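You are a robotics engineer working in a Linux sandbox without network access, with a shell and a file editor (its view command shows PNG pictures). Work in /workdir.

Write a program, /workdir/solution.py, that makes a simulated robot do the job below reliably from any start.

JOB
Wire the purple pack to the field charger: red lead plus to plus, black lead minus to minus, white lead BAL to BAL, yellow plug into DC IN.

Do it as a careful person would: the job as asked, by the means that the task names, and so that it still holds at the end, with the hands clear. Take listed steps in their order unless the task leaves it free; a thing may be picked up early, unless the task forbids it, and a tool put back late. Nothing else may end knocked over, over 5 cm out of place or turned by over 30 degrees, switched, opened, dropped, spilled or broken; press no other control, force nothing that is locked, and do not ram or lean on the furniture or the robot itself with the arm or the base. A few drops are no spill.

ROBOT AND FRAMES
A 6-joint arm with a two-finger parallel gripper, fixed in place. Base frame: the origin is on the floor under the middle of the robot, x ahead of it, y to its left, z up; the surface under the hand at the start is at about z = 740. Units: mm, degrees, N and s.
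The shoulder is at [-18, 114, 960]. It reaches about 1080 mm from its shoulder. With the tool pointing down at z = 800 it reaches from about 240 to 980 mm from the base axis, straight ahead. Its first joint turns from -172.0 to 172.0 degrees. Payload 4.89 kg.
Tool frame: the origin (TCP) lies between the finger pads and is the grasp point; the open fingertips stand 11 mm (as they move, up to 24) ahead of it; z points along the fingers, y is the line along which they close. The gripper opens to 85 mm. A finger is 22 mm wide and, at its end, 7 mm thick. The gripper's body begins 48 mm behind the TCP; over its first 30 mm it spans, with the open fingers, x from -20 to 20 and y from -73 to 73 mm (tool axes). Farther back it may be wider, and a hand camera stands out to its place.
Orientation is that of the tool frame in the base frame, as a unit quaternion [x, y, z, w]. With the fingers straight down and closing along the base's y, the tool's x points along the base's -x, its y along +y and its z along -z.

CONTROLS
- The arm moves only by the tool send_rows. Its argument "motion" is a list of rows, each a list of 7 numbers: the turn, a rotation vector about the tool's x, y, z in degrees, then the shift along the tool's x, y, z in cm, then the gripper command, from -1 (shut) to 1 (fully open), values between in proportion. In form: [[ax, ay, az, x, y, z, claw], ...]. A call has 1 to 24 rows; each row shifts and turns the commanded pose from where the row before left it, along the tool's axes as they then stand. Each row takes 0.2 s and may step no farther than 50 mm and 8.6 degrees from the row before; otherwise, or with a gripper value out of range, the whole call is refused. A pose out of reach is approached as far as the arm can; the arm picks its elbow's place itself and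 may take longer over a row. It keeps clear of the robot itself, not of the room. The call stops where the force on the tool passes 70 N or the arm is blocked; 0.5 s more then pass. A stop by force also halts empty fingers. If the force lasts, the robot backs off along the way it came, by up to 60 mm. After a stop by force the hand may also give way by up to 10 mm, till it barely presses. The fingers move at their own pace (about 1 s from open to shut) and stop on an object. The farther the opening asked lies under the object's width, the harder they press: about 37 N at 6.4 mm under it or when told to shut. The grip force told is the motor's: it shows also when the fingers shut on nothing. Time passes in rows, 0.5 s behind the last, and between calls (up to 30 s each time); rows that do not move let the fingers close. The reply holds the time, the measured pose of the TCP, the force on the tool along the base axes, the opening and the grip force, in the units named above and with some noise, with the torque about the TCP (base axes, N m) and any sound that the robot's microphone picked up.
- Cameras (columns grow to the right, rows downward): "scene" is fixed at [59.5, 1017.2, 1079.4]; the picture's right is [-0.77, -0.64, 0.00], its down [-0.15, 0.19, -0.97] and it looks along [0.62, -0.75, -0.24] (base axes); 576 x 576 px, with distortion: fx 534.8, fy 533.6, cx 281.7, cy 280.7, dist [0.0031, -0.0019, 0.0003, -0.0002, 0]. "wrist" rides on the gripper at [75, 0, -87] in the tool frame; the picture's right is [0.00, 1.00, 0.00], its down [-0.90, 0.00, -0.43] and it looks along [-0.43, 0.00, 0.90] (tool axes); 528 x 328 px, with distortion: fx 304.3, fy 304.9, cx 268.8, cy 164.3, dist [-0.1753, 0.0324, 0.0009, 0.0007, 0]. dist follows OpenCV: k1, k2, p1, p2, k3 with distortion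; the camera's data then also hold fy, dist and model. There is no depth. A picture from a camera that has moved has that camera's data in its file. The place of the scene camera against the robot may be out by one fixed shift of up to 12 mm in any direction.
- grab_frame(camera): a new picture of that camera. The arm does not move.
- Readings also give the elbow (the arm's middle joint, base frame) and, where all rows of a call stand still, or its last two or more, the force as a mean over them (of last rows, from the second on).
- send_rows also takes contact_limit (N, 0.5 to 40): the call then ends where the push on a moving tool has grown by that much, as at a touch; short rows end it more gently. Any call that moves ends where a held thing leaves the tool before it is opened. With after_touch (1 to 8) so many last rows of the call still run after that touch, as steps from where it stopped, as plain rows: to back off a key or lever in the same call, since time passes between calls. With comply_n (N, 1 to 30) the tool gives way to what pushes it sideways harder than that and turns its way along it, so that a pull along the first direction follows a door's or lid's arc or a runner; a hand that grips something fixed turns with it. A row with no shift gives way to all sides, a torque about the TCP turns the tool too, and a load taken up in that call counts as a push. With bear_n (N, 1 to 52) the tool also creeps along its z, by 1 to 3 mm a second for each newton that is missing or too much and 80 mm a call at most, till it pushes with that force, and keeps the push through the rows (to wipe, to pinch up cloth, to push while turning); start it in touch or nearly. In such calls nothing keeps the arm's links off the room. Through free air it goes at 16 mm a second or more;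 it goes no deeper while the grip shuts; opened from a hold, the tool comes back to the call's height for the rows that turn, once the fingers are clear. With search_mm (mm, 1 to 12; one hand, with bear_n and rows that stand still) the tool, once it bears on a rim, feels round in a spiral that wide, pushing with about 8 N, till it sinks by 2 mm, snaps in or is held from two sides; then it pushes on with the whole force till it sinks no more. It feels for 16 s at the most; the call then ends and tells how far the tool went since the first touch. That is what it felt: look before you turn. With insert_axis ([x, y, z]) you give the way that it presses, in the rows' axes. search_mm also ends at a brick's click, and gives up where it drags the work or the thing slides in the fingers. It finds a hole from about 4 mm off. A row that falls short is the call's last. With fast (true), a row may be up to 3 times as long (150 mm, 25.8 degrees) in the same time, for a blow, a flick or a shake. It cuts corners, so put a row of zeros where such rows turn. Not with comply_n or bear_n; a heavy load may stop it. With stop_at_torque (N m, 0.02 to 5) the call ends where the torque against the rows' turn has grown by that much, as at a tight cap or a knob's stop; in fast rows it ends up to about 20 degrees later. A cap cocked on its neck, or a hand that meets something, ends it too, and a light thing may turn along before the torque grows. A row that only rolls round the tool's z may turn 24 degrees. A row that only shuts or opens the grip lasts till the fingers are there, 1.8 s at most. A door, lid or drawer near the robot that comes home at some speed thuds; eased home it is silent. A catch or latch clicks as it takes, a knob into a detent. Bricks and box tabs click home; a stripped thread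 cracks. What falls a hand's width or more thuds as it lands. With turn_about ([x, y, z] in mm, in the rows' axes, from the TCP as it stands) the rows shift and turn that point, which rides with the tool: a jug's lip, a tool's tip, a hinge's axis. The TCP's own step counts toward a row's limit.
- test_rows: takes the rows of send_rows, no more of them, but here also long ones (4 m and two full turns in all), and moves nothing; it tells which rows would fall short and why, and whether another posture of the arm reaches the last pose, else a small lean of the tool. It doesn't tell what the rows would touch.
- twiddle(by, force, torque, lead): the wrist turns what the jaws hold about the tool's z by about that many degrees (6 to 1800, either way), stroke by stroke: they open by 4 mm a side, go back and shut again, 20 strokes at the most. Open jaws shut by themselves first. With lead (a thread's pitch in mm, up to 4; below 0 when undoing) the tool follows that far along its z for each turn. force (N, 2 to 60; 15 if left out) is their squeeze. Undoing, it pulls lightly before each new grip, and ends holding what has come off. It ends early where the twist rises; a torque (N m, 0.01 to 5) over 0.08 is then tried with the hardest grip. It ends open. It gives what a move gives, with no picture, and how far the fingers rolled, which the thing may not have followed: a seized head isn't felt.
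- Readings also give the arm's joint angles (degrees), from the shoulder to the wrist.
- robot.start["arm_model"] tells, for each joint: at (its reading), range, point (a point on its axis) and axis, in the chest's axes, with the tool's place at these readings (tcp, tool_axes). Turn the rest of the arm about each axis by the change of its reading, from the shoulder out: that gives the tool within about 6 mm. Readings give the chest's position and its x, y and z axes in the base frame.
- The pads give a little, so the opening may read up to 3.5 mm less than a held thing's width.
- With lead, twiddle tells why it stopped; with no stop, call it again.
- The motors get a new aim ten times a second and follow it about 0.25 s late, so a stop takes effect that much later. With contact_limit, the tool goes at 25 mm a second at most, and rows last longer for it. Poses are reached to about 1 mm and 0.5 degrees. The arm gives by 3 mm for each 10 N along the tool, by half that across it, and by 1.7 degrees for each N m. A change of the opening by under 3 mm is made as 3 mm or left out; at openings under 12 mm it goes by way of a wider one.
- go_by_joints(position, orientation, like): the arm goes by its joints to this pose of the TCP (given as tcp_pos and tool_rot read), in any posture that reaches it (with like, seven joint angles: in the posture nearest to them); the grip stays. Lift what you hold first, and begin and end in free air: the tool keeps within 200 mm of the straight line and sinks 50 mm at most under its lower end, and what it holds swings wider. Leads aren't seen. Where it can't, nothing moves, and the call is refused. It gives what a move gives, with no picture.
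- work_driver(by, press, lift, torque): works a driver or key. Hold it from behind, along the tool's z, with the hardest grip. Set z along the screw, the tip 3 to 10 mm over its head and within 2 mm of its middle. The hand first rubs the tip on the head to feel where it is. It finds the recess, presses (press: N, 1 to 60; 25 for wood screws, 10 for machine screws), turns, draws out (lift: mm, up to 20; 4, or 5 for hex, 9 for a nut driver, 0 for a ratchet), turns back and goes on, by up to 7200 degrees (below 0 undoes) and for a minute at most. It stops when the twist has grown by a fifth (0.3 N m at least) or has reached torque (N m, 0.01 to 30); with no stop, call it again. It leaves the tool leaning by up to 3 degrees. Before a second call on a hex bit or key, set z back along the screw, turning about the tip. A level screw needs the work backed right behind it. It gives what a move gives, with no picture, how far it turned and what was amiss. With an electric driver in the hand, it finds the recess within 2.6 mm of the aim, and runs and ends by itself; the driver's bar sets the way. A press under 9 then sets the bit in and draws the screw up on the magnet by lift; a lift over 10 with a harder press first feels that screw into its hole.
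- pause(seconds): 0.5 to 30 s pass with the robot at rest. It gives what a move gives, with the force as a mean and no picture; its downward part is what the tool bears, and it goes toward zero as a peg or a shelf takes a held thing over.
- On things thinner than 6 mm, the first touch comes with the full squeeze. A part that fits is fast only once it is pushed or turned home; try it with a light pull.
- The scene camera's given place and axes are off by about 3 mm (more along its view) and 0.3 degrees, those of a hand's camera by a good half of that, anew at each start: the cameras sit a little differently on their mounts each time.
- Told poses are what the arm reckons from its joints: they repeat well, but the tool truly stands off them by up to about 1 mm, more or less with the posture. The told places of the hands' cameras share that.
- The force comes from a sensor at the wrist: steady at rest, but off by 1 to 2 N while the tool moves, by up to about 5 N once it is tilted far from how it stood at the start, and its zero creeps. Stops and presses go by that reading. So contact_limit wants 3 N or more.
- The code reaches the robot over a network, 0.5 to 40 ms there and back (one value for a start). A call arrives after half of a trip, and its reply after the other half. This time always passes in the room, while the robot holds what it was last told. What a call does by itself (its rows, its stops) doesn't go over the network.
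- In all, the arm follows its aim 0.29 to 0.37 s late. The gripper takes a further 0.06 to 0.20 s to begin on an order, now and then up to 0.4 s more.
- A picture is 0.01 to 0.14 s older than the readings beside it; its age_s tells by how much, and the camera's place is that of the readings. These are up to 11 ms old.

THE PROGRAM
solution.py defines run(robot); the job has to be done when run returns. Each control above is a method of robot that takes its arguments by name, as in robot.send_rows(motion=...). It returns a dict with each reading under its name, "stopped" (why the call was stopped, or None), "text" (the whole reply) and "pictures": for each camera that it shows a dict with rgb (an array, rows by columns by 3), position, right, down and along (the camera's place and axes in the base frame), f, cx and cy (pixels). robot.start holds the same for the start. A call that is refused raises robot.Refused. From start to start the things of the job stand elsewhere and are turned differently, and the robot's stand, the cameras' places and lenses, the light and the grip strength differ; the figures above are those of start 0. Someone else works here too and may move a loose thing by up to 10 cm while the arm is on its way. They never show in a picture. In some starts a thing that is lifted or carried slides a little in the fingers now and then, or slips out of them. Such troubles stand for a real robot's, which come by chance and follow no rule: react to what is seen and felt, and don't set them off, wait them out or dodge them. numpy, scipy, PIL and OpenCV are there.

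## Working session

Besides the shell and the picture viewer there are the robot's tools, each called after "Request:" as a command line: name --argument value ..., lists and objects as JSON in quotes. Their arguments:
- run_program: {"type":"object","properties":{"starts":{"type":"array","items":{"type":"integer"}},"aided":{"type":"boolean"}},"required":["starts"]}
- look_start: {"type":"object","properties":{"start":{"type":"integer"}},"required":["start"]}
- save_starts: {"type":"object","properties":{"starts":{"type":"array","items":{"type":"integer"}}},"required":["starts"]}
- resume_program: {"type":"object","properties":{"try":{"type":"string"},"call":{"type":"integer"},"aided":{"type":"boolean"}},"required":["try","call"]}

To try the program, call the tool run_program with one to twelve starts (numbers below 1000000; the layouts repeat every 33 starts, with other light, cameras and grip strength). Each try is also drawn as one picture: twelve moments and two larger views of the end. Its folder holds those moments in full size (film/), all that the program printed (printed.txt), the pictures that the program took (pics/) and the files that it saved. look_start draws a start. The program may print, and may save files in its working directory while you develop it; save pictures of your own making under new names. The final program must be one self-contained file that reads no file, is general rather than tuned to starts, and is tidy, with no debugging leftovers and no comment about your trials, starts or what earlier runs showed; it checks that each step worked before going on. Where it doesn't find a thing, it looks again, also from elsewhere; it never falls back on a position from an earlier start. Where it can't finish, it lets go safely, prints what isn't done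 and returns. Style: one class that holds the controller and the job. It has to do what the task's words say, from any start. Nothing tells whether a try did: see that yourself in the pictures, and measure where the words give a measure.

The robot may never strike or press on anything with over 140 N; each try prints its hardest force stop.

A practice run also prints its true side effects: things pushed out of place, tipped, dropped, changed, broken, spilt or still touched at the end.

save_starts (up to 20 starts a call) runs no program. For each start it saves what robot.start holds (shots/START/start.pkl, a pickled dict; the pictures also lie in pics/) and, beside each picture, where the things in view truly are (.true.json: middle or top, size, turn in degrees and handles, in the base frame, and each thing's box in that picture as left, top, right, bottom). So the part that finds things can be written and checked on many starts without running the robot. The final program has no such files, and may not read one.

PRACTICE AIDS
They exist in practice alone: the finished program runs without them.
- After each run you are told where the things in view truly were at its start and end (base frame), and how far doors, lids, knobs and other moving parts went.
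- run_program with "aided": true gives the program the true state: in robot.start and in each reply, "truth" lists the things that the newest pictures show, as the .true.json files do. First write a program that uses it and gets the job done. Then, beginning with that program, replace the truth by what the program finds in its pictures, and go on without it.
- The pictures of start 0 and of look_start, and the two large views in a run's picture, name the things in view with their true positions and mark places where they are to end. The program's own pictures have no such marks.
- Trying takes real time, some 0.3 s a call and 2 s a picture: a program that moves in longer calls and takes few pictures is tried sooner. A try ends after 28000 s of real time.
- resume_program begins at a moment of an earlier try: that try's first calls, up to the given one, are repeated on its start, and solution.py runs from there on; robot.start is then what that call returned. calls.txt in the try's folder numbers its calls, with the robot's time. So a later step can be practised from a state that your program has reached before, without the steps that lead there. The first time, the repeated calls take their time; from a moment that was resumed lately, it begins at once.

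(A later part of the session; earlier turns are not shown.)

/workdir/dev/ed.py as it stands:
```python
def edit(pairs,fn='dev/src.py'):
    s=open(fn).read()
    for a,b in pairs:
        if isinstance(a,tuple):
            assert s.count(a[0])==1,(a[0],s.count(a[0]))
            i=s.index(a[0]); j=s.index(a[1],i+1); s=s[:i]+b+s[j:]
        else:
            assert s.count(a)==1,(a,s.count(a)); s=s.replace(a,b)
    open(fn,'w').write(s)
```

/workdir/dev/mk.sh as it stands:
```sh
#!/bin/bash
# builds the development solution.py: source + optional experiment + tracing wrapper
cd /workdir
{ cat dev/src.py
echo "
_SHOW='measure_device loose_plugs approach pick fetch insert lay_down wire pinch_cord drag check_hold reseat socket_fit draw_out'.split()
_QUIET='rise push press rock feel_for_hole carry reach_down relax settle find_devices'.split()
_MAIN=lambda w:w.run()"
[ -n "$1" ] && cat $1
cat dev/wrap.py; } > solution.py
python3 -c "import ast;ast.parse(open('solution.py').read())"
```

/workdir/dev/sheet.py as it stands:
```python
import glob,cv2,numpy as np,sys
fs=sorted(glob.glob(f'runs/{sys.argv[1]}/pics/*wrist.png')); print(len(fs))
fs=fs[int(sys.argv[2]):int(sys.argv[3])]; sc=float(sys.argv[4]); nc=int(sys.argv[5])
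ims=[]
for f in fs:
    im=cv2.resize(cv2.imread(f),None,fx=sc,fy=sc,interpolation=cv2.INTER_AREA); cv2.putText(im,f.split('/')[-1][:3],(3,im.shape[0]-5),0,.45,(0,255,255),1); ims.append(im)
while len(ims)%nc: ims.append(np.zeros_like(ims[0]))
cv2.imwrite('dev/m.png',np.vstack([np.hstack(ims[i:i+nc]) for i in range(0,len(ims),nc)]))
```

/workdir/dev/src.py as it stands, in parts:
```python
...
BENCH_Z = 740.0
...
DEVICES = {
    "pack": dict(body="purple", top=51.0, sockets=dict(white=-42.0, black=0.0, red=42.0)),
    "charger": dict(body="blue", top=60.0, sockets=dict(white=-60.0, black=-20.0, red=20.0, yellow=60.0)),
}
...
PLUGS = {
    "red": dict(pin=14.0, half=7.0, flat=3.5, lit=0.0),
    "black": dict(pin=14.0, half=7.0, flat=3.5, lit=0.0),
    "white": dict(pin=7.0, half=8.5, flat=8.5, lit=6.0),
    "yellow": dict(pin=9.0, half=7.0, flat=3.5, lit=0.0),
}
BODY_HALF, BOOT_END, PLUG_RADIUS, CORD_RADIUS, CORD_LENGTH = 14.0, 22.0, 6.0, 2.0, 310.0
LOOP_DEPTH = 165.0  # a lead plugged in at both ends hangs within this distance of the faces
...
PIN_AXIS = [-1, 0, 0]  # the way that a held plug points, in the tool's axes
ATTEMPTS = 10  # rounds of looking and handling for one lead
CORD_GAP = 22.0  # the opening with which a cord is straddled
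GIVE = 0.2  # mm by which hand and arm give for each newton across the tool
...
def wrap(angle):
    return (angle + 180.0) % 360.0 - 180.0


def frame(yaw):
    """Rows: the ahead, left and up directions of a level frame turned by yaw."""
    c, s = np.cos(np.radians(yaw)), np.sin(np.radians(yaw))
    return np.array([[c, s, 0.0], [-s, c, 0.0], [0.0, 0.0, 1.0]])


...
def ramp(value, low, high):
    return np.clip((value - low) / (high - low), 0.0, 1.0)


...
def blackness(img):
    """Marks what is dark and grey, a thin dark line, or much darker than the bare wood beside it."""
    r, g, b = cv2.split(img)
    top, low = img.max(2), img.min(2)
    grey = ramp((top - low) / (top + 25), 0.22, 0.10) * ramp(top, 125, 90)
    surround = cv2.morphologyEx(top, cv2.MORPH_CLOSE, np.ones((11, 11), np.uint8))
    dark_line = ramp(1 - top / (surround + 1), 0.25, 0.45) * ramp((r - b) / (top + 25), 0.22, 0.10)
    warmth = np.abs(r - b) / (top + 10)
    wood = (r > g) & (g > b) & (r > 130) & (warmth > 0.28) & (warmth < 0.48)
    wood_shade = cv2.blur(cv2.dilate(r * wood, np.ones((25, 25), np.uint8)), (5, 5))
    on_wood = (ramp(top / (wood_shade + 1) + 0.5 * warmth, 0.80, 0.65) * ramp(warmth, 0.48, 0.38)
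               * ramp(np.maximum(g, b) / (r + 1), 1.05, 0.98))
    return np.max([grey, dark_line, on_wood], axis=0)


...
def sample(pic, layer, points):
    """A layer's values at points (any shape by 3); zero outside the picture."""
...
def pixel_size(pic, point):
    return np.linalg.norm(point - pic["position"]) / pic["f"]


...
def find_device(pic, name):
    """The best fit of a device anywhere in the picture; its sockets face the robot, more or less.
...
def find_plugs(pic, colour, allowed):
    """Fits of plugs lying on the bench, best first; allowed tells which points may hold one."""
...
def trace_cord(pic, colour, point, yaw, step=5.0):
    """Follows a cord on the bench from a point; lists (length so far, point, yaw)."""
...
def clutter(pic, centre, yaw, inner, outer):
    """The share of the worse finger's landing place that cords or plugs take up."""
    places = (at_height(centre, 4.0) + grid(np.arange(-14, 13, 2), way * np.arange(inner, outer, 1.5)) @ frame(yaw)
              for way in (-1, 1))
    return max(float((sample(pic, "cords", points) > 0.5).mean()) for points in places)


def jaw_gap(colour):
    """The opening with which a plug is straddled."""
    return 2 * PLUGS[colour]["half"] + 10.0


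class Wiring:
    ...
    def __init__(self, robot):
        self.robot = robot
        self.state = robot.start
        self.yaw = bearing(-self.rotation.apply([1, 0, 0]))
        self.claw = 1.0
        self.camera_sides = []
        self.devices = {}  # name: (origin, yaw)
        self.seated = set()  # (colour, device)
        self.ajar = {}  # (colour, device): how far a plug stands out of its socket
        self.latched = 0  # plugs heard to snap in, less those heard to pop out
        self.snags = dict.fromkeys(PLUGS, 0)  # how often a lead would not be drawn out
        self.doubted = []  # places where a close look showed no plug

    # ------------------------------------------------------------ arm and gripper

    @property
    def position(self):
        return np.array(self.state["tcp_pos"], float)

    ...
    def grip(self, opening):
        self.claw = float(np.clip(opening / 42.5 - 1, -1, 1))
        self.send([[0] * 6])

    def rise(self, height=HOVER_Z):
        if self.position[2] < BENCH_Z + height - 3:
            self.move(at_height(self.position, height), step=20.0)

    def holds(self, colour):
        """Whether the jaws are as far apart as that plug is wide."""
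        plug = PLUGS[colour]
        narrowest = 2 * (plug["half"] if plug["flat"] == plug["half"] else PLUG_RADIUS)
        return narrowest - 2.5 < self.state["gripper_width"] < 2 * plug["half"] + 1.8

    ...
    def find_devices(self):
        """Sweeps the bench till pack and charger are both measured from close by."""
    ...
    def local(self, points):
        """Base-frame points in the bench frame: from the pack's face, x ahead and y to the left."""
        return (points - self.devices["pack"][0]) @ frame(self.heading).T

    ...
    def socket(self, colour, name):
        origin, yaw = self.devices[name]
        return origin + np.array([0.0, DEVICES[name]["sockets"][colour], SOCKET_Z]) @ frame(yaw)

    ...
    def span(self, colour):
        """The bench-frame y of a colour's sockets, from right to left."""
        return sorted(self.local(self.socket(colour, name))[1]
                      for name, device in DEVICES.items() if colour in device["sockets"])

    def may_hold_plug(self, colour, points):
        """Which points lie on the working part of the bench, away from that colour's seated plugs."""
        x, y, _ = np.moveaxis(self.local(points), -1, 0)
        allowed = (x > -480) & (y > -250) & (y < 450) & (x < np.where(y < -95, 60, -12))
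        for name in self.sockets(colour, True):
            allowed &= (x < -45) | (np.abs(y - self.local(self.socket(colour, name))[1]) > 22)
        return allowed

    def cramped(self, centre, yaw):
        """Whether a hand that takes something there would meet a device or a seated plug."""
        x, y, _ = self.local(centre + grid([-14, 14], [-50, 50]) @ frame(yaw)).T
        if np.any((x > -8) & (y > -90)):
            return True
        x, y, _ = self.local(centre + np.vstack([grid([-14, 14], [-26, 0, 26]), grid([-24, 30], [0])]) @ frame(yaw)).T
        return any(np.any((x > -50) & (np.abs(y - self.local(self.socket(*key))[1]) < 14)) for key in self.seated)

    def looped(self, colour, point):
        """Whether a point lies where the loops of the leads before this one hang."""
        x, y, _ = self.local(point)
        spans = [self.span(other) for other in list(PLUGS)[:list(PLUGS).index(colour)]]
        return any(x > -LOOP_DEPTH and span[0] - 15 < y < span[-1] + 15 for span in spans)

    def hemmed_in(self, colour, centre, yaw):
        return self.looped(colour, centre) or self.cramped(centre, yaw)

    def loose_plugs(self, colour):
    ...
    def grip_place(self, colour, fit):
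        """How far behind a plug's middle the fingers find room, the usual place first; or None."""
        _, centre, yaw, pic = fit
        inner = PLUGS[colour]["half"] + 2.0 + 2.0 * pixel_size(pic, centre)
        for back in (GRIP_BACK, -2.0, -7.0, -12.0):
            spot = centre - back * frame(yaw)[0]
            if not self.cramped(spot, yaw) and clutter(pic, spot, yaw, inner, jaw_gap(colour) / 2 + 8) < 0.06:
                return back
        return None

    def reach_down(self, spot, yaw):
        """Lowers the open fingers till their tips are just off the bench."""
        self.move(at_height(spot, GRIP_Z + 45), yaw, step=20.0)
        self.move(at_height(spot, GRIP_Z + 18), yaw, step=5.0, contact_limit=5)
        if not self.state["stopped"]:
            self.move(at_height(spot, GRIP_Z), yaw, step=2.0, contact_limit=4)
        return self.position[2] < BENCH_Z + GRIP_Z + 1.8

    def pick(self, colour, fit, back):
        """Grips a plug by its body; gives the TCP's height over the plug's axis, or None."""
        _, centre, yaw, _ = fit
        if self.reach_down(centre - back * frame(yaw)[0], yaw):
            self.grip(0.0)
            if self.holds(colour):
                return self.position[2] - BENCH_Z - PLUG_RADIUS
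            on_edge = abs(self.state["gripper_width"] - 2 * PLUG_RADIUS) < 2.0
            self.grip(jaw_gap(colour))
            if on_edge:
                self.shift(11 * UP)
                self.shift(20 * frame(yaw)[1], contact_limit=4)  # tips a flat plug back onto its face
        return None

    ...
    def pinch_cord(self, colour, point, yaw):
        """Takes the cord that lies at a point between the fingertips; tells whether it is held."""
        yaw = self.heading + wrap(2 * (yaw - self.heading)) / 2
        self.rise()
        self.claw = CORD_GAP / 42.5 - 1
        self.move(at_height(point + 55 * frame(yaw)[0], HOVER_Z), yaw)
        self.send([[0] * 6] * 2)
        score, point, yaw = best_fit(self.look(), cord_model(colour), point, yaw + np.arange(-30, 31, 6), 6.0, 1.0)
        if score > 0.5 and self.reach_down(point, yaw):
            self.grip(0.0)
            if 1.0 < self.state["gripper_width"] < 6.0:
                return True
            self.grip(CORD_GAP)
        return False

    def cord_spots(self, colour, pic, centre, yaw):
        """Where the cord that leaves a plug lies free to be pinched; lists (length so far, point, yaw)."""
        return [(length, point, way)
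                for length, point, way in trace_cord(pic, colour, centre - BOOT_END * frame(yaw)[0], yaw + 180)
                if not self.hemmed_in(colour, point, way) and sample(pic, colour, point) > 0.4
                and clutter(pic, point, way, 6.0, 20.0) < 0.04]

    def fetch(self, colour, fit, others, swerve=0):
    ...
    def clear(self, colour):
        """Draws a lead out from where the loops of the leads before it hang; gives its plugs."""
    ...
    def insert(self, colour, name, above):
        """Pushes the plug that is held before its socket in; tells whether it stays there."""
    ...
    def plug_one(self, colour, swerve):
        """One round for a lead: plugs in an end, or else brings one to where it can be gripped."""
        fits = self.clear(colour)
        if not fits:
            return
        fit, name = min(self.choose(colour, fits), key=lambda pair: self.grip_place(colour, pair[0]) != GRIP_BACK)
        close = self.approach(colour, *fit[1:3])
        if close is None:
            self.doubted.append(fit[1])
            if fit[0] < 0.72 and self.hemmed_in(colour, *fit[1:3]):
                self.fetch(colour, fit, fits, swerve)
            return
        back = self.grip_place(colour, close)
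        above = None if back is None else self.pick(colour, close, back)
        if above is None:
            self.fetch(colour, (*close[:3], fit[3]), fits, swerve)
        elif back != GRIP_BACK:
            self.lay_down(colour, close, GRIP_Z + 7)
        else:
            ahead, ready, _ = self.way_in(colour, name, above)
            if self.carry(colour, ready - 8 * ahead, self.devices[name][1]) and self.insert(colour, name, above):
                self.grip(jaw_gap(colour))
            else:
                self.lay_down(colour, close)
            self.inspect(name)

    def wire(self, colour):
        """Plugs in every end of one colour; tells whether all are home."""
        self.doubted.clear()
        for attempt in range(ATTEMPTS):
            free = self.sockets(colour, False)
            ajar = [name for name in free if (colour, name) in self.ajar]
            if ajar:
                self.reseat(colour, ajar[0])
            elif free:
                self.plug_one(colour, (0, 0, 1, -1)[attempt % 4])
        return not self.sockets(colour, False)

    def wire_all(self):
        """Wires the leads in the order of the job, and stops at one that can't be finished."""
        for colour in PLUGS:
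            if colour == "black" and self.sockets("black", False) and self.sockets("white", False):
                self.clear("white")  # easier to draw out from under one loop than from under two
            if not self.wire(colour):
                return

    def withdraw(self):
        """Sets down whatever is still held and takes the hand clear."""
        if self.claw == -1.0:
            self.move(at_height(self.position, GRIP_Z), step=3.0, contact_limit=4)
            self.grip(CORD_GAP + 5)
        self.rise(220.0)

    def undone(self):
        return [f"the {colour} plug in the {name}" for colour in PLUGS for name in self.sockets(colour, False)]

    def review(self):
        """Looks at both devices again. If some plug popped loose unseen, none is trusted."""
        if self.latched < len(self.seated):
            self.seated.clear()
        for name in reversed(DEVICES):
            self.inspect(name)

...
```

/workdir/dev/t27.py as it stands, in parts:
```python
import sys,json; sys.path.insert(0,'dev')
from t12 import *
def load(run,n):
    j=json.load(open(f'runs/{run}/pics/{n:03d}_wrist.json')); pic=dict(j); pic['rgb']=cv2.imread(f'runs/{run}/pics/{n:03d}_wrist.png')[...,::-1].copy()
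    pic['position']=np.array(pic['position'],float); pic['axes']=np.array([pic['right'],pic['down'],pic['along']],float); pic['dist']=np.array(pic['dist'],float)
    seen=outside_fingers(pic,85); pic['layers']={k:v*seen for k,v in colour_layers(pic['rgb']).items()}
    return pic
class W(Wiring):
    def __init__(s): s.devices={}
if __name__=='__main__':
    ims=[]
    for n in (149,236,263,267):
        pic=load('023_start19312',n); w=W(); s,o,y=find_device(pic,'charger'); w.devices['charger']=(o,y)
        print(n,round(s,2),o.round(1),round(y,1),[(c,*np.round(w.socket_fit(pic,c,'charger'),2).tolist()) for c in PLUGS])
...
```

View /workdir/dev/m.png

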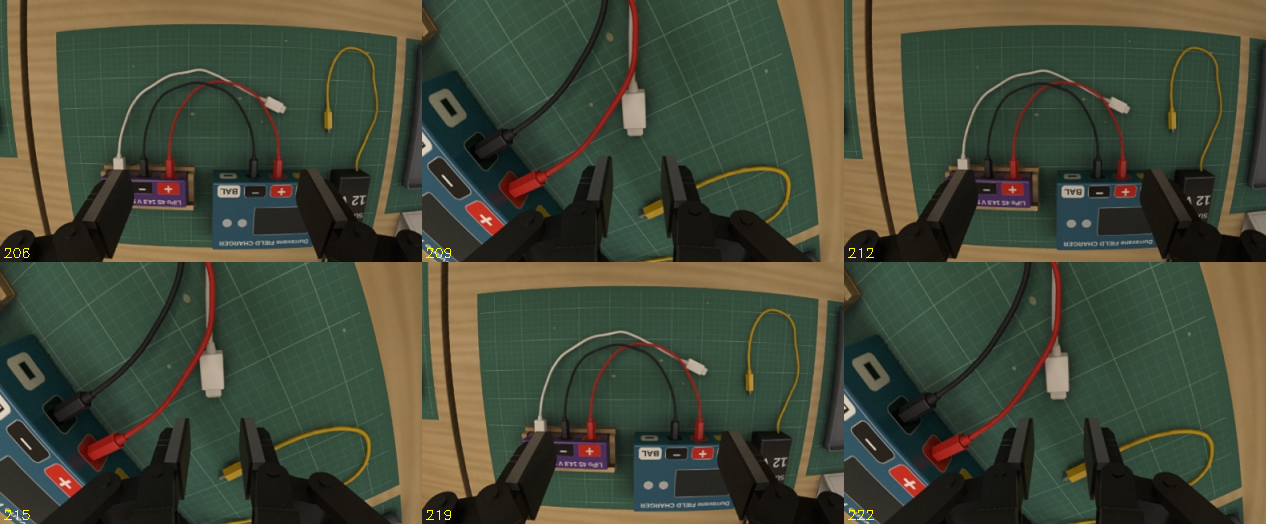

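```bash
cd /workdir; python3 - <<'E'
import sys; sys.path.insert(0,'dev')
from ed import *
edit([
('ATTEMPTS = 10  #','ATTEMPTS = 14  #'),
('''def jaw_gap(colour):
''','''def earlier(colour):
    """The leads that are wired before this one."""
    return list(PLUGS)[:list(PLUGS).index(colour)]


def jaw_gap(colour):
'''),
('''        self.doubted = []  # places where a close look showed no plug
''','''        self.doubted = []  # places where a close look showed no plug
        self.missed = []  # (place, radius) where the fingers got no hold since they last had one
        self.idle = 0  # rounds begun since the fingers last had a hold
'''),
('''        spans = [self.span(other) for other in list(PLUGS)[:list(PLUGS).index(colour)]]
        return any(x > -LOOP_DEPTH and span[0] - 15 < y < span[-1] + 15 for span in spans)

    def hemmed_in(self, colour, centre, yaw):
        return self.looped(colour, centre) or self.cramped(centre, yaw)
''','''        return any(x > -LOOP_DEPTH and span[0] - 15 < y < span[-1] + 15 for span in map(self.span, earlier(colour)))

    def enclosed(self, colour, pic, point):
        """Whether such a loop shows between a point and the open bench."""
        if not self.looped(colour, point):
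            return False
        way_out = point - np.arange(self.local(point)[0] + LOOP_DEPTH)[:, None] * frame(self.heading)[0]
        return any(sample(pic, other, way_out).max() > 0.5 for other in earlier(colour))

    def has_room(self, pic, spot, yaw, inner, outer):
        """Whether the fingers may go down there; the longer they had no hold, the more cord they may brush."""
        if self.cramped(spot, yaw) or any(np.linalg.norm(spot - place) < radius for place, radius in self.missed):
            return False
        return clutter(pic, spot, yaw, inner, outer) < 0.05 * max(self.idle, 1)
'''),
('''            spot = centre - back * frame(yaw)[0]
            if not self.cramped(spot, yaw) and clutter(pic, spot, yaw, inner, jaw_gap(colour) / 2 + 8) < 0.06:
                return back
''','''            if self.has_room(pic, centre - back * frame(yaw)[0], yaw, inner, jaw_gap(colour) / 2 + 8):
                return back
'''),
('''        _, centre, yaw, _ = fit
        if self.reach_down(centre - back * frame(yaw)[0], yaw):
            self.grip(0.0)
            if self.holds(colour):
                return self.position[2] - BENCH_Z - PLUG_RADIUS
''','''        _, centre, yaw, _ = fit
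        spot = centre - back * frame(yaw)[0]
        self.missed.append((spot, 2.5))
        if self.reach_down(spot, yaw):
            self.grip(0.0)
            if self.holds(colour):
                self.missed, self.idle = [], 0
                return self.position[2] - BENCH_Z - PLUG_RADIUS
'''),
('''        yaw = self.heading + wrap(2 * (yaw - self.heading)) / 2
        self.rise()
''','''        yaw = self.heading + wrap(2 * (yaw - self.heading)) / 2
        self.missed.append((point, 15.0))
        self.rise()
'''),
('''            if 1.0 < self.state["gripper_width"] < 6.0:
                return True
''','''            if 1.0 < self.state["gripper_width"] < 6.0:
                self.missed, self.idle = [], 0
                return True
'''),
('''                if not self.hemmed_in(colour, point, way) and sample(pic, colour, point) > 0.4
                and clutter(pic, point, way, 6.0, 20.0) < 0.04]
''','''                if sample(pic, colour, point) > 0.4 and not self.enclosed(colour, pic, point)
                and self.has_room(pic, point, way, 6.0, 20.0)]
'''),
('''            if fit[0] < 0.72 and self.hemmed_in(colour, *fit[1:3]):
''','''            if self.idle > 2 or fit[0] < 0.72 and (self.looped(colour, fit[1]) or self.cramped(*fit[1:3])):
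'''),
('''        """One round for a lead: plugs in an end, or else brings one to where it can be gripped."""
''','''        """One round for a lead: plugs in an end, or else brings one to where it can be gripped."""
        self.idle += 1
'''),
('''        self.doubted.clear()
''','''        self.doubted, self.missed = [], []
'''),
])
E
awk 'length>120' dev/src.py
cat > dev/t30.py <<'E'
import sys; sys.path.insert(0,'dev')
from t27 import *
run='025_start66032'
w=W(); w.missed=[]; w.idle=1
w.devices={'pack':find_device(load(run,196),'pack')[1:3],'charger':find_device(load(run,136),'charger')[1:3]}
print(w.devices)
w.seated={(c,n) for c in('red','black') for n in DEVICES}|{('white','pack')}
pic=load(run,206); f=find_plugs(pic,'white',lambda p:w.may_hold_plug('white',p))[0]; print(f,w.local(f[1]))
anchor=w.socket('white','pack')-36*frame(w.heading)[0]
for nm,end in (('plug',(f[1],f[2])),('anchor',(anchor+22*frame(w.heading)[0],w.heading))):
    print(nm)
    for l,p,y in trace_cord(pic,'white',end[0]-22*frame(end[1])[0],end[1]+180)[::2]:
        print(l,w.local(p)[:2].round(),'vis',round(float(sample(pic,'white',p)),2),'loop',w.looped('white',p),'encl',w.enclosed('white',pic,p),'clut',round(clutter(pic,p,y,6,20),2),round(clutter(pic,p,y,5,15),2))
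pic=load(run,209); f=find_plugs(pic,'white',lambda p:w.may_hold_plug('white',p))[0]; print(f)
inner=8.5+2+2*pixel_size(pic,f[1])
print([round(clutter(pic,f[1]-b*frame(f[2])[0],f[2],inner,21.5),2) for b in (3.5,-2,-7,-12)])
E
python3 dev/t30.py
```

```text
{'pack': (array([ 799.21689914, -175.12569018,  740.        ]), 0.487814379851244), 'charger': (array([798.51418039,  19.95772076, 740.        ]), 0.32518937187757047)}
(0.9686959981918335, array([684.70567233,  34.34293542, 746.        ]), 63.0) [-113.32052342  210.11517115    6.        ]
plug
5.0 [-125.  186.] vis 0.0 loop True encl True clut 0.22 0.36
15.0 [-128.  176.] vis 0.15 loop True encl True clut 0.03 0.09
25.0 [-132.  167.] vis 0.83 loop True encl True clut 0.05 0.15
35.0 [-137.  158.] vis 0.92 loop True encl True clut 0.1 0.14
45.0 [-141.  149.] vis 0.9 loop True encl True clut 0.17 0.11
55.0 [-147.  141.] vis 0.0 loop True encl True clut 0.31 0.08
65.0 [-152.  133.] vis 1.0 loop True encl False clut 0.45 0.27
75.0 [-157.  124.] vis 1.0 loop True encl False clut 0.51 0.42
85.0 [-161.  115.] vis 1.0 loop True encl False clut 0.4 0.34
95.0 [-164.  105.] vis 1.0 loop True encl False clut 0.2 0.15
105.0 [-166.   95.] vis 1.0 loop False encl False clut 0.13 0.01
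115.0 [-167.   85.] vis 0.98 loop False encl False clut 0.11 0.0
125.0 [-166.   75.] vis 1.0 loop False encl False clut 0.16 0.0
135.0 [-164.   65.] vis 1.0 loop True encl False clut 0.15 0.0
145.0 [-163.   56.] vis 1.0 loop True encl False clut 0.08 0.0
155.0 [-160.   46.] vis 1.0 loop True encl False clut 0.02 0.0
165.0 [-157.   36.] vis 1.0 loop True encl False clut 0.0 0.0
175.0 [-153.   27.] vis 1.0 loop True encl False clut 0.0 0.0
185.0 [-148.   19.] vis 1.0 loop True encl False clut 0.0 0.0
195.0 [-143.   10.] vis 1.0 loop True encl False clut 0.0 0.0
205.0 [-138.    1.] vis 1.0 loop True encl False clut 0.0 0.0
215.0 [-131.   -6.] vis 1.0 loop True encl False clut 0.0 0.0
225.0 [-125.  -14.] vis 1.0 loop True encl False clut 0.0 0.0
235.0 [-117.  -20.] vis 1.0 loop False encl False clut 0.0 0.0
245.0 [-109.  -26.] vis 1.0 loop False encl False clut 0.0 0.0
255.0 [-100.  -30.] vis 1.0 loop False encl False clut 0.0 0.0
265.0 [-91. -35.] vis 1.0 loop False encl False clut 0.0 0.0
275.0 [-82. -39.] vis 1.0 loop False encl False clut 0.0 0.0
285.0 [-73. -43.] vis 1.0 loop False encl False clut 0.0 0.0
295.0 [-63. -46.] vis 1.0 loop False encl False clut 0.0 0.0
305.0 [-53. -49.] vis 1.0 loop False encl False clut 0.0 0.0
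anchor
5.0 [-40. -44.] vis 0.0 loop False encl False clut 0.36 0.42
15.0 [-50. -46.] vis 0.37 loop False encl False clut 0.09 0.17
25.0 [-60. -45.] vis 1.0 loop False encl False clut 0.0 0.0
35.0 [-70. -42.] vis 1.0 loop False encl False clut 0.0 0.0
45.0 [-79. -39.] vis 1.0 loop False encl False clut 0.0 0.0
55.0 [-89. -36.] vis 1.0 loop False encl False clut 0.0 0.0
65.0 [-98. -31.] vis 1.0 loop False encl False clut 0.0 0.0
75.0 [-107.  -27.] vis 1.0 loop False encl False clut 0.0 0.0
85.0 [-115.  -21.] vis 1.0 loop False encl False clut 0.0 0.0
95.0 [-123.  -15.] vis 1.0 loop True encl False clut 0.0 0.0
105.0 [-130.   -8.] vis 1.0 loop True encl False clut 0.0 0.0
115.0 [-136.    0.] vis 1.0 loop True encl False clut 0.0 0.0
125.0 [-142.    8.] vis 1.0 loop True encl False clut 0.0 0.0
135.0 [-147.   17.] vis 1.0 loop True encl False clut 0.0 0.0
145.0 [-152.   25.] vis 1.0 loop True encl False clut 0.0 0.0
155.0 [-156.   34.] vis 1.0 loop True encl False clut 0.0 0.0
165.0 [-159.   44.] vis 1.0 loop True encl False clut 0.04 0.0
175.0 [-162.   53.] vis 1.0 loop True encl False clut 0.07 0.0
185.0 [-164.   63.] vis 1.0 loop True encl False clut 0.13 0.0
195.0 [-166.   73.] vis 1.0 loop False encl False clut 0.14 0.0
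205.0 [-167.   83.] vis 1.0 loop False encl False clut 0.11 0.0
215.0 [-166.   93.] vis 0.86 loop False encl False clut 0.09 0.0
225.0 [-164.  103.] vis 0.99 loop True encl False clut 0.19 0.09
235.0 [-160.  112.] vis 1.0 loop True encl False clut 0.36 0.29
245.0 [-157.  121.] vis 1.0 loop True encl False clut 0.51 0.43
255.0 [-153.  131.] vis 1.0 loop True encl False clut 0.47 0.36
265.0 [-149.  139.] vis 0.0 loop True encl True clut 0.36 0.23
275.0 [-143.  148.] vis 0.5 loop True encl True clut 0.24 0.1
285.0 [-138.  156.] vis 0.96 loop True encl True clut 0.14 0.16
295.0 [-133.  165.] vis 0.89 loop True encl True clut 0.09 0.23
305.0 [-128.  174.] vis 0.64 loop True encl True clut 0.07 0.21
(0.93873530626297, array([685.21268398,  34.22753602, 746.        ]), 64.5)
[0.31, 0.34, 0.28, 0.19]
```

```bash
cd /workdir; python3 - <<'E'
import sys; sys.path.insert(0,'dev')
from ed import *
edit([
('CORD_GAP = 22.0','CORD_GAP = 16.0'),
('self.has_room(pic, point, way, 6.0, 20.0)]','self.has_room(pic, point, way, 6.0, CORD_GAP / 2 + 9)]'),
('self.grip(CORD_GAP + 5)','self.grip(jaw_gap("white"))'),
])
E
cat dev/wrap.py; ls dev/x*.py; for f in dev/x*.py; do echo "== $f"; head -20 $f; done | head -120
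```

```text
# ================= development wrapper =================
import pickle as _pk, traceback as _tb, time as _tm
_LOG=[]; _STACK=[]; _TRUTH=[None]
def _f(x):
    if isinstance(x,dict):
        return 'pic' if 'rgb' in x else '{'+' '.join(f'{k}:{_f(v)}' for k,v in x.items())+'}'
    if isinstance(x,np.ndarray):
        if x.shape==(3,) and _W and len(_W[0].devices)==2 and x[2]>700: x=_W[0].local(x)
        return '<'+','.join(f'{v:.0f}' for v in x.ravel()[:3])+'>'
    if isinstance(x,(list,tuple)): return '('+' '.join(_f(v) for v in x[:3] if not (isinstance(v,dict) and 'rgb' in v))+')'
    if isinstance(x,(float,np.floating)): return f'{x:.2f}' if abs(x)<3 else f'{x:.1f}'
    return str(x)
import sys; _OUT=sys.stdout
_W=[]; _N=[0]
class _Robot:
    def __init__(s,r): s.r=r; s.start=r.start; s.Refused=r.Refused
    def __getattr__(s,k): return getattr(s.r,k)
    def send_rows(s,**kw):
        r=s.r.send_rows(**kw); _N[0]+=1
        h=[x for x in r['text'].split('\n') if x.startswith('heard')]
        if r['stopped'] or h or (_STACK and _STACK[-1] in ('push','rock','feel_for_hole','press')):
            w=_W[0]; p=np.array(r['tcp_pos']); p=w.local(p) if len(w.devices)==2 else p
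            print('  '*len(_STACK)+f'#{_N[0]}',_STACK[-1] if _STACK else '',np.round(p,1).tolist(),'F',np.round(r['force']).astype(int).tolist(),'w',r['gripper_width'],(r['stopped'] or '')[:45],*h)
        return r
    def grab_frame(s,**kw):
        r=s.r.grab_frame(**kw); _N[0]+=1; _TRUTH[0]=r.get('truth')
        _LOG.append(('/'.join(_STACK[-2:]),{**_W[0].state,**r})); return r
def _trace(name,show=True):
    fn=getattr(Wiring,name)
    def w(self,*a,**k):
        _STACK.append(name); n0=_N[0]
        try: out=fn(self,*a,**k)
        finally: _STACK.pop()
        if show and not (name=='socket_fit' and out[0]<0.3):
            extra=''
            if name=='approach' and out and _TRUTH[0]:
                T=[t for t in _TRUTH[0] if t['name']==a[0]+' plug']
                if T:
                    t=min(T,key=lambda t:np.linalg.norm(t['centre']-out[1])); yy=t['yaw']+90
                    yy+=180*(abs(wrap(out[2]-yy))>90 and t['tilt']>90)
                    e=frame(yy)@(out[1]-np.array(t['centre']))-[22-(36+PLUGS[a[0]]['pin'])/2,0,0]
                    extra=f'err {e[0]:.1f} {e[1]:.1f} {wrap(out[2]-yy):.0f} z{t["centre"][2]:.0f} tilt{t["tilt"]}'
            if name=='approach' and out:
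                sp=out[1]-GRIP_BACK*frame(out[2])[0]; extra+=f' clutter {clutter(out[3],sp,out[2],PLUGS[a[0]]["half"]+3.2,jaw_gap(a[0])/2+8):.2f}'
            if name in('pick','fetch'): extra=f'w {self.state["gripper_width"]}'
            if name=='measure_device': extra=f'{np.round(self.devices[a[0]][0][:2],1).tolist()} {self.devices[a[0]][1]:.2f} side {np.median(self.camera_sides):.2f}' if a[0] in self.devices else ''
            if name=='pick': extra+=f' back {a[2]}'
            args=' '.join(_f(x) for x in a if isinstance(x,str))
            print('  '*len(_STACK)+f'#{n0}-{_N[0]} p{len(_LOG)-1} t{self.state["time_s"]:.0f} {name} {args} -> {_f(out)} {extra}')
        return out
    setattr(Wiring,name,w)
for _n in _SHOW:
    if hasattr(Wiring,_n): _trace(_n)
for _n in _QUIET:
    if hasattr(Wiring,_n): _trace(_n,False)
_carry=Wiring.carry
def _carry2(self,*a):
    ok=_carry(self,*a); _STACK.append('pre'); self.look(); _STACK.pop()
    T=[t for t in (_TRUTH[0] or []) if t['name']==a[0]+' plug']
    if T:
        t=min(T,key=lambda t:np.linalg.norm(t['centre']-self.position+[0,0,19])); e=frame(self.yaw)@(t['centre']-self.position)+[22-(36+PLUGS[a[0]]['pin'])/2-GRIP_BACK,0,19]
        if not ok or np.abs(e).max()>2.4 or abs(t['tilt']-90)>3: print('  INHAND',ok,a[0],np.round(e,1),t['tilt'],'w',self.state['gripper_width'])
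    return ok
Wiring.carry=_carry2
def run(robot):
    import sys; sys.stdout=_o=open('trace.txt','w',buffering=1)
    w=Wiring(_Robot(robot)); _W[:]=[w]; _LOG.clear(); _N[0]=0
    try: _MAIN(w)
    except Exception: _tb.print_exc(file=__import__('sys').stdout)
    finally:
        _pk.dump(_LOG,open('log.pkl','wb')); sys.stdout=_OUT; _o.close()
        print(f'seated {len(w.seated)}/7 pics {len(_LOG)}', *[f'{k.strip()}={n}' for k in ('fetch [a-z]',' lay_down [a-z]',' reseat [a-z]','rock','feel_for','Traceback','left the','DROP','Not done','INHAND','approach .* None','pick .* None','fetch .* False') for n in [len(__import__('re').findall(k,open('trace.txt').read()))] if n])
dev/x1.py
dev/xdrop.py
== dev/x1.py
def _MAIN(w):
    w.find_devices(); print(w.ajar,w.seated)
    w.seated.add(('red','charger')); w.ajar.clear()
    w.wire('red')
    w.seated.discard(('red','charger')); w.inspect('charger'); w.wire('red')
    w.withdraw()
== dev/xdrop.py
_c0=Wiring.carry
_DR={}
def _dropcarry(self,colour,target,yaw):
    rng=_DR.setdefault(id(self),np.random.default_rng(int(abs(self.robot.start['pictures']['wrist']['rgb'].astype(int).sum()))))
    n=self.__dict__.setdefault('_nd',{}); 
    if n.get(colour,0)<1 and rng.random()<0.55:
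        n[colour]=n.get(colour,0)+1
        f=rng.uniform(0,1.05)
        self.move(at_height(self.position, CARRY_Z), None, step=4.0, contact_limit=7)
        f=min(f,1); p=self.position+f*(at_height(target,CARRY_Z)-self.position)
        self.move(p,self.yaw+f*wrap(yaw-self.yaw),step=5.0,contact_limit=7)
        self.grip(30.0); self.send([[0]*6]*3); self.grip(0.0)
        print('  DROP',colour,round(f,2),np.round(self.local(self.position)),self.state['gripper_width'])
        return False
    return _c0(self,colour,target,yaw)
Wiring.carry=_dropcarry
```

```bash
cd /workdir; cat > dev/xres.py <<'E'
def _MAIN(w):
    w.find_devices()
    w.seated=set(w.ajar); w.latched=len(w.seated); w.ajar.clear(); print(w.seated)
    w.wire_all(); w.review(); w.withdraw(); print(w.undone())
E
dev/mk.sh dev/xres.py; cat dev/tr.sh
```

```text
#!/bin/bash
# compact trace: dev/tr.sh RUN [from] [to]
grep -v 'measure_device.*True\| wire ' runs/$1/trace.txt | grep -v 'socket_fit.*(\(0.[7-9]\|1.\)[0-9]* \(-\|0\.\|1\.\)' | sed 's/stopped in row [0-9]*: the force on the tool chan/STOP/; s/^ *//' | cut -c1-170 | sed -n "${2:-1},${3:-60}p"
```

Request:
resume_program --try "025_start66032" --call 166 --aided true

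```text
start 66032: the program ran to its end; ended at 490 s after 134 calls; force stops 0; side effects: none; picture: runs/026_start66032/film.png
truly, at the start (base frame, mm): white lead middle [571.0, 93.0, 742.0]; white plug middle [678.0, 76.0, 746.0], turned -128.0 degrees; white plug middle [615.0, -6.0, 746.0], turned -128.0 degrees; red lead middle [633.0, -112.0, 742.0]; red plug middle [729.0, -55.0, 746.0], turned -87.0 degrees; red plug middle [735.0, -159.0, 746.0], turned -87.0 degrees; black lead middle [584.0, -121.0, 744.0]; black plug middle [693.0, -124.0, 746.0], turned -119.0 degrees; black plug middle [653.0, -209.0, 746.0], turned -115.0 degrees; yellow supply lead middle [668.0, 183.0, 743.0]; yellow plug middle [711.0, 130.0, 746.0], turned -84.0 degrees; white spinner cone middle [598.0, 460.0, 764.0], turned -90.0 degrees; grey scrap tray middle [703.0, 345.0, 751.0], turned -90.0 degrees; knurled propeller nut middle [593.0, 530.0, 747.0], turned -90.0 degrees; motor test stand middle [708.0, 530.0, 801.0], turned -90.0 degrees; thick washer middle [598.0, 590.0, 744.0], turned -90.0 degrees
truly, at the end (base frame, mm): white lead middle [697.0, -130.0, 758.0]; white plug middle [785.0, -40.0, 772.0], turned -90.0 degrees; white plug middle [785.0, -217.0, 771.0], turned -91.0 degrees; red lead middle [696.0, -47.0, 756.0]; red plug middle [788.0, 40.0, 772.0], turned -90.0 degrees; red plug middle [789.0, -133.0, 772.0], turned -90.0 degrees; black lead middle [696.0, -89.0, 757.0]; black plug middle [788.0, 0.0, 772.0], turned -90.0 degrees; black plug middle [789.0, -175.0, 772.0], turned -90.0 degrees; yellow supply lead middle [700.0, 144.0, 750.0]; yellow plug middle [785.0, 80.0, 772.0], turned -90.0 degrees; purple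 hard-case pack middle [822.0, -175.0, 767.0], turned -90.0 degrees; green receiver battery middle [708.0, -500.0, 755.0], turned -6.0 degrees
seated 7/7 pics 23 fetch [a-z]=4
```

```bash
cd /workdir; dev/tr.sh 026_start66032 1 70; python3 dev/sheet.py 026_start66032 3 19 0.6 4
```

```text
#10-10 p2 t291 socket_fit black pack -> (0.60 1.00) 
{('red', 'pack'), ('black', 'charger'), ('red', 'charger'), ('white', 'pack'), ('black', 'pack')}
#10-13 p3 t295 loose_plugs white -> ((0.96 <-113,210,6> 63.0)) 
#13-20 p4 t307 pinch_cord white -> True 
#13-23 p4 t314 fetch white -> True w 16.1
#23-27 p5 t319 loose_plugs white -> ((1.06 <-128,157,6> 65.2)) 
#27-34 p6 t330 pinch_cord white -> True 
#27-37 p6 t336 fetch white -> True w 16.4
#37-41 p7 t341 loose_plugs white -> ((0.92 <-145,100,6> 54.0)) 
#41-44 p8 t346 approach white -> (0.81 <-145,99,6> 55.5) err -0.4 0.5 0 z746 tilt90 clutter 0.26
#44-51 p9 t355 pinch_cord white -> True 
#44-54 p9 t362 fetch white -> True w 16.4
#54-58 p10 t367 loose_plugs white -> ((1.09 <-228,105,6> 89.6)) 
#58-61 p11 t373 approach white -> (1.09 <-228,105,6> 87.8) err -0.3 1.0 -0 z746 tilt90 clutter 0.17
#61-68 p12 t385 pinch_cord white -> True 
#61-71 p12 t390 fetch white -> True w 16.1
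#71-75 p13 t394 loose_plugs white -> ((1.11 <-218,95,6> 89.2)) 
#75-78 p14 t399 approach white -> (1.06 <-217,96,6> 87.8) err 0.7 0.5 1 z746 tilt90 clutter 0.00
#78-82 p14 t406 pick white -> 18.4 w 16.7 back 3.5
#91 push [-16.4, 135.2, 50.1] F [-1, 0, -1] w 16.7 STOP heard: snap
#92 press [-16.5, 135.2, 50.0] F [-12, -3, 1] w 16.7 
#87-95 p15 t432 insert white charger -> True 
#100-103 p17 t441 loose_plugs yellow -> ((0.87 <-91,305,6> 5.9)) 
#103-106 p18 t445 approach yellow -> (0.98 <-88,305,6> 6.6) err -0.9 0.8 1 z746 tilt90 clutter 0.00
#106-110 p18 t453 pick yellow -> 19.4 w 13.9 back 3.5
#118 push [-17.8, 254.9, 51.3] F [-1, -1, -1] w 13.6 STOP heard: snap
#119 press [-17.7, 255.0, 51.4] F [-8, -2, 1] w 13.6 
#114-122 p19 t473 insert yellow charger -> True 
#133-133 p22 t486 socket_fit black pack -> (0.65 0.00) 
[]
24
```

View /workdir/dev/m.png

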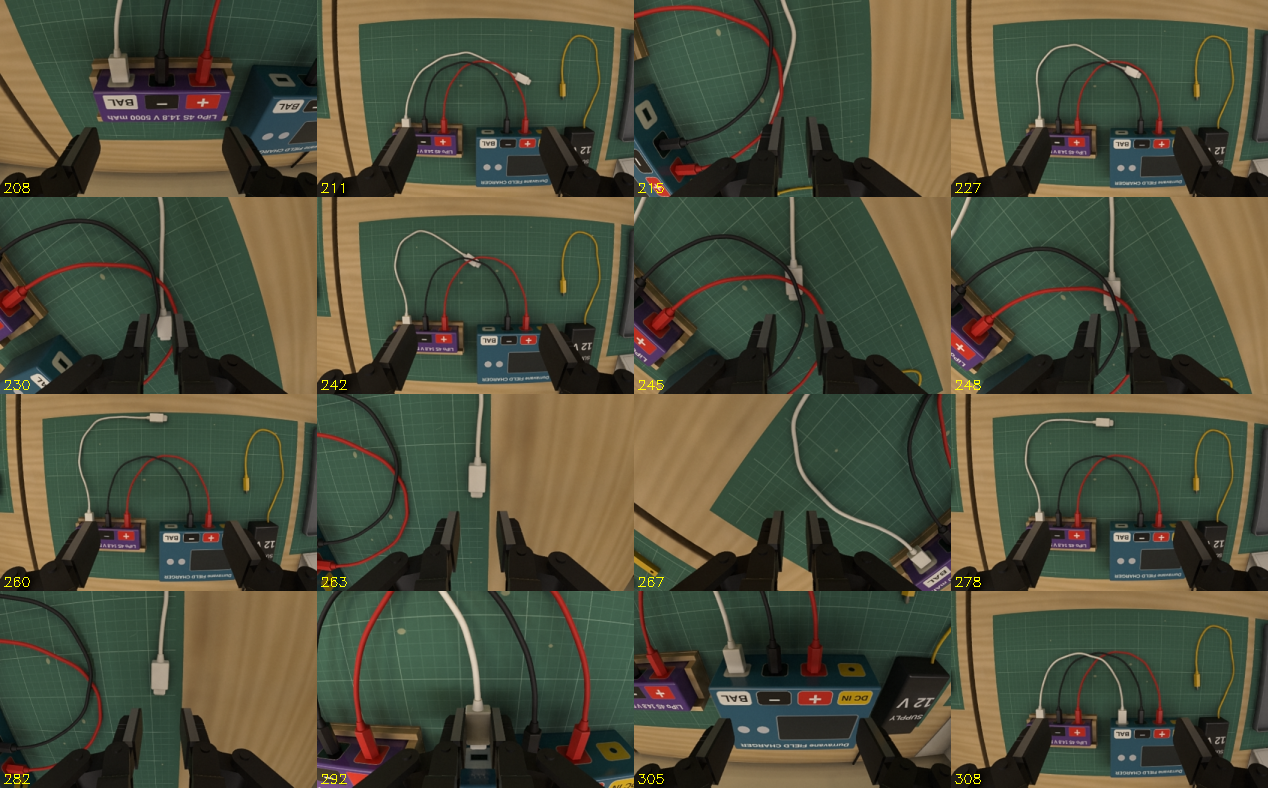

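```bash
cd /workdir; cat > dev/t31.py <<'E'
import sys; sys.path.insert(0,'dev')
from t27 import *
rows=[]
for run,n in (('026_start66032',263),('026_start66032',260),('025_start66032',143)):
    pic=load(run,n)
    L=pic['layers']
    rows.append(np.hstack([pic['rgb'][:200,140:400,::-1]]+[np.dstack([(L[k][:200,140:400]*255).astype(np.uint8)]*3) for k in ('black','white','yellow','red')]))
cv2.imwrite('dev/m.png',np.vstack(rows))
E
python3 dev/t31.py; cat dev/t26.py
```

```text
import os; os.environ['OMP_NUM_THREADS']=os.environ['OPENBLAS_NUM_THREADS']='1'
import sys,glob,re; sys.path.insert(0,'dev')
from t12 import *
from multiprocessing import Pool
cv2.setNumThreads(1)
col=sys.argv[1]
def job(d):
    L=pickle.load(open(d+'log.pkl','rb')); tr=open(d+'trace.txt').read(); out=[]
    w=Wiring(R(L[0][1]))
    for n in DEVICES:
        m=re.search(r'measure_device '+n+r' -> True \[([-\d.]+), ([-\d.]+)\] ([-\d.]+)',tr); w.devices[n]=(np.array([float(m[1]),float(m[2]),740]),float(m[3]))
    prev=0
    for l in tr.split('\n'):
        m=re.search(r' p(\d+) t\d+ (\w+) (\w*) ?(\w*)',l)
        if not m: continue
        i=int(m[1])
        if m[2]=='insert' and 'True' in l: w.seated.add((m[3],m[4]))
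        if m[2] in('loose_plugs','approach') and m[3]==col:
            for k in range(prev+1,i+1):
                r=L[k][1]; w.robot=R(r); w.state=r; pic=w.look()
                fits=find_plugs(pic,col,lambda p:w.may_hold_plug(col,p)); used=set()
                for t in r.get('truth') or []:
                    if t['name']!=col+' plug' or t['centre'][2]>750: continue
                    c=np.array(t['centre'],float); yy=t['yaw']+90
                    u,v=project(pic,c+grid([-35,25],[-10,10])@frame(yy))
                    vis=u.min()>0 and u.max()<527 and v.min()>0 and v.max()<327 and outside_fingers(pic,r['gripper_width'])[v.astype(int),u.astype(int)].min()>0
                    near=[j for j,f in enumerate(fits) if np.linalg.norm(f[1]-c)<22]; used|=set(near)
                    if not vis: continue
                    wood=float(sample(pic,'gold',c+grid([-10,0,10],[-16,16])@frame(yy)).mean())
                    if not near: out.append((d,k,m[2],wood,0,0,0,0)); continue
                    f=fits[near[0]]; e=frame(yy)@(f[1]-c)-[22-(36+PLUGS[col]['pin'])/2,0,0]
                    out.append((d,k,m[2],wood,f[0],e[0],e[1],abs(wrap(2*(f[2]-yy)))/2 if t['tilt']>90 else abs(wrap(f[2]-yy))))
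                out.append((d,k,'false',0,max([f[0] for j,f in enumerate(fits) if j not in used]+[0]),0,0,0))
        if m[2] not in('wire','fetch','reseat'): prev=i
    return out
if __name__=='__main__':
    ds=sorted(glob.glob('runs/01[5679]*/')+glob.glob('runs/02[02-9]*/')); ds=[d for d in ds if os.path.exists(d+'log.pkl')]
    O=sum(Pool().map(job,ds),[])
    for kind in('loose_plugs','approach'):
        for name,f in(('mat',lambda o:o[3]<0.3),('wood',lambda o:o[3]>=0.3)):
            A=np.array([o[4:] for o in O if o[2]==kind and f(o)])
            if len(A): print(kind,name,len(A),'score',np.percentile(A[:,0],[0,5,25,50]).round(2),'ex',A[:,1].mean().round(1),A[:,1].std().round(1),'ey',A[:,2].mean().round(1),A[:,2].std().round(1),'yaw>15:',int((A[:,3]>15).sum()))
    F=sorted([o for o in O if o[2]=='false'],key=lambda o:-o[4]); print('false',len(F),[(o[0][5:-1],o[1],round(o[4],2)) for o in F[:6]],np.percentile([o[4] for o in F],[50,90]).round(2))
    print('worst',[(o[0][5:-1],o[1],round(o[3],1),round(o[4],2)) for o in sorted([o for o in O if o[2]!='false'],key=lambda o:o[4])[:8]])
```

View /workdir/dev/m.png

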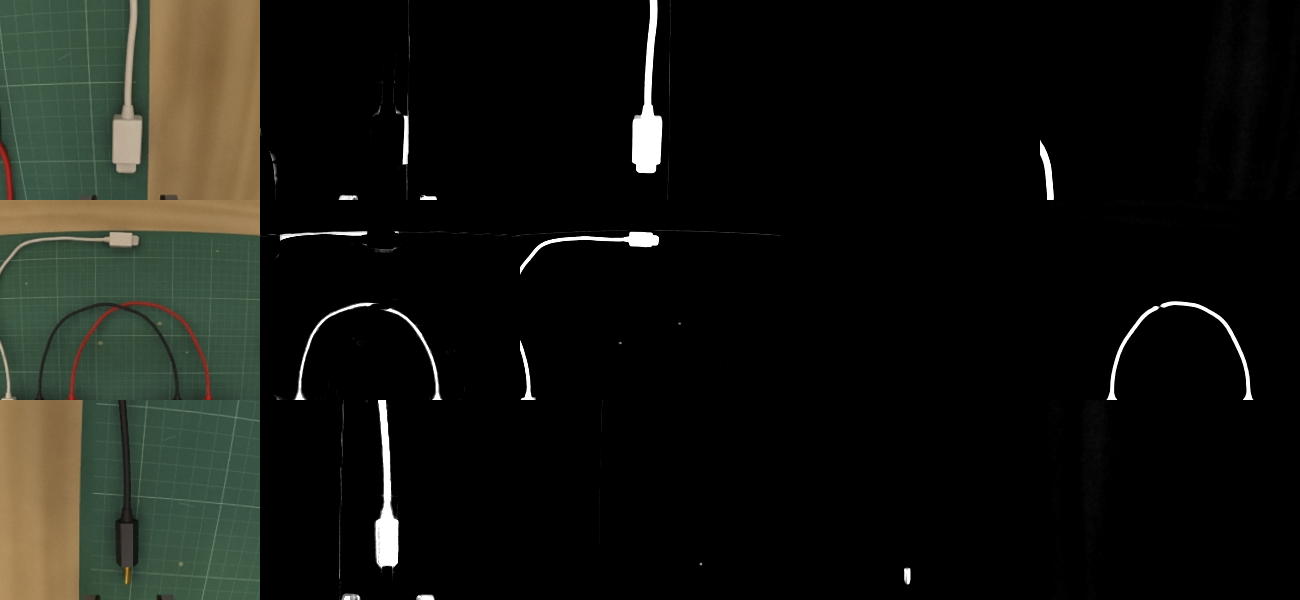

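```bash
cd /workdir; sed -i "s#glob.glob('runs/02\[02-9\]\*/')#glob.glob('runs/02[02]*/')#; s#runs/01\[5679\]#runs/01[79]#" dev/t26.py; time python3 dev/t26.py black; python3 - <<'E'
import sys; sys.path.insert(0,'dev')
from ed import *
edit([
('''    dark_line = ramp(1 - top / (surround + 1), 0.25, 0.45) * ramp((r - b) / (top + 25), 0.22, 0.10)
''','''    dark_line = (ramp(1 - top / (surround + 1), 0.25, 0.45) * ramp((r - b) / (top + 25), 0.22, 0.10)
                 * ramp((g - r) / (top + 25), 0.25, 0.19))
''')])
E
python3 dev/t26.py black; python3 dev/t31.py
```

```text
loose_plugs mat 168 score [0.   0.65 0.89 1.03] ex -0.9 1.9 ey -0.0 1.6 yaw>15: 1
loose_plugs wood 1 score [1. 1. 1. 1.] ex -5.6 0.0 ey 0.1 0.0 yaw>15: 0
approach mat 100 score [0.81 0.93 1.   1.07] ex -0.3 1.6 ey -0.2 0.8 yaw>15: 0
approach wood 3 score [0.84 0.84 0.86 0.88] ex 1.7 1.4 ey -0.6 0.7 yaw>15: 0
false 198 [('019_start71', 35, 0.94), ('020_start77', 18, 0.9), ('019_start71', 34, 0.77), ('022_start6153', 35, 0.67), ('019_start75', 22, 0.65), ('019_start75', 21, 0.64)] [0.43 0.5 ]
worst [('017_start60', 14, 0.0, 0), ('019_start65', 13, 0.0, 0), ('020_start65', 13, 0.0, 0), ('020_start65', 14, 0.0, 0.41), ('019_start65', 14, 0.0, 0.45), ('020_start65', 12, 0.0, 0.46), ('019_start65', 12, 0.0, 0.51), ('017_start59', 16, 0.0, 0.62)]
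loose_plugs mat 168 score [0.   0.67 0.9  1.03] ex -1.0 1.8 ey -0.1 1.5 yaw>15: 0
loose_plugs wood 1 score [1. 1. 1. 1.] ex -5.6 0.0 ey 0.1 0.0 yaw>15: 0
approach mat 100 score [0.81 0.93 1.   1.06] ex -0.2 1.6 ey -0.2 0.8 yaw>15: 0
approach wood 3 score [0.84 0.85 0.86 0.88] ex 1.7 1.4 ey -0.6 0.7 yaw>15: 0
false 198 [('019_start71', 35, 0.94), ('020_start77', 18, 0.91), ('019_start71', 34, 0.77), ('022_start6153', 35, 0.67), ('019_start75', 22, 0.65), ('019_start75', 21, 0.64)] [0.43 0.49]
worst [('017_start60', 14, 0.0, 0), ('019_start65', 13, 0.0, 0), ('020_start65', 13, 0.0, 0), ('020_start65', 14, 0.0, 0.42), ('020_start65', 12, 0.0, 0.43), ('019_start65', 14, 0.0, 0.45), ('019_start65', 12, 0.0, 0.5), ('020_start78', 23, 0.0, 0.66)]
real	1m29.106s
user	2m46.335s
sys	0m1.740s
```

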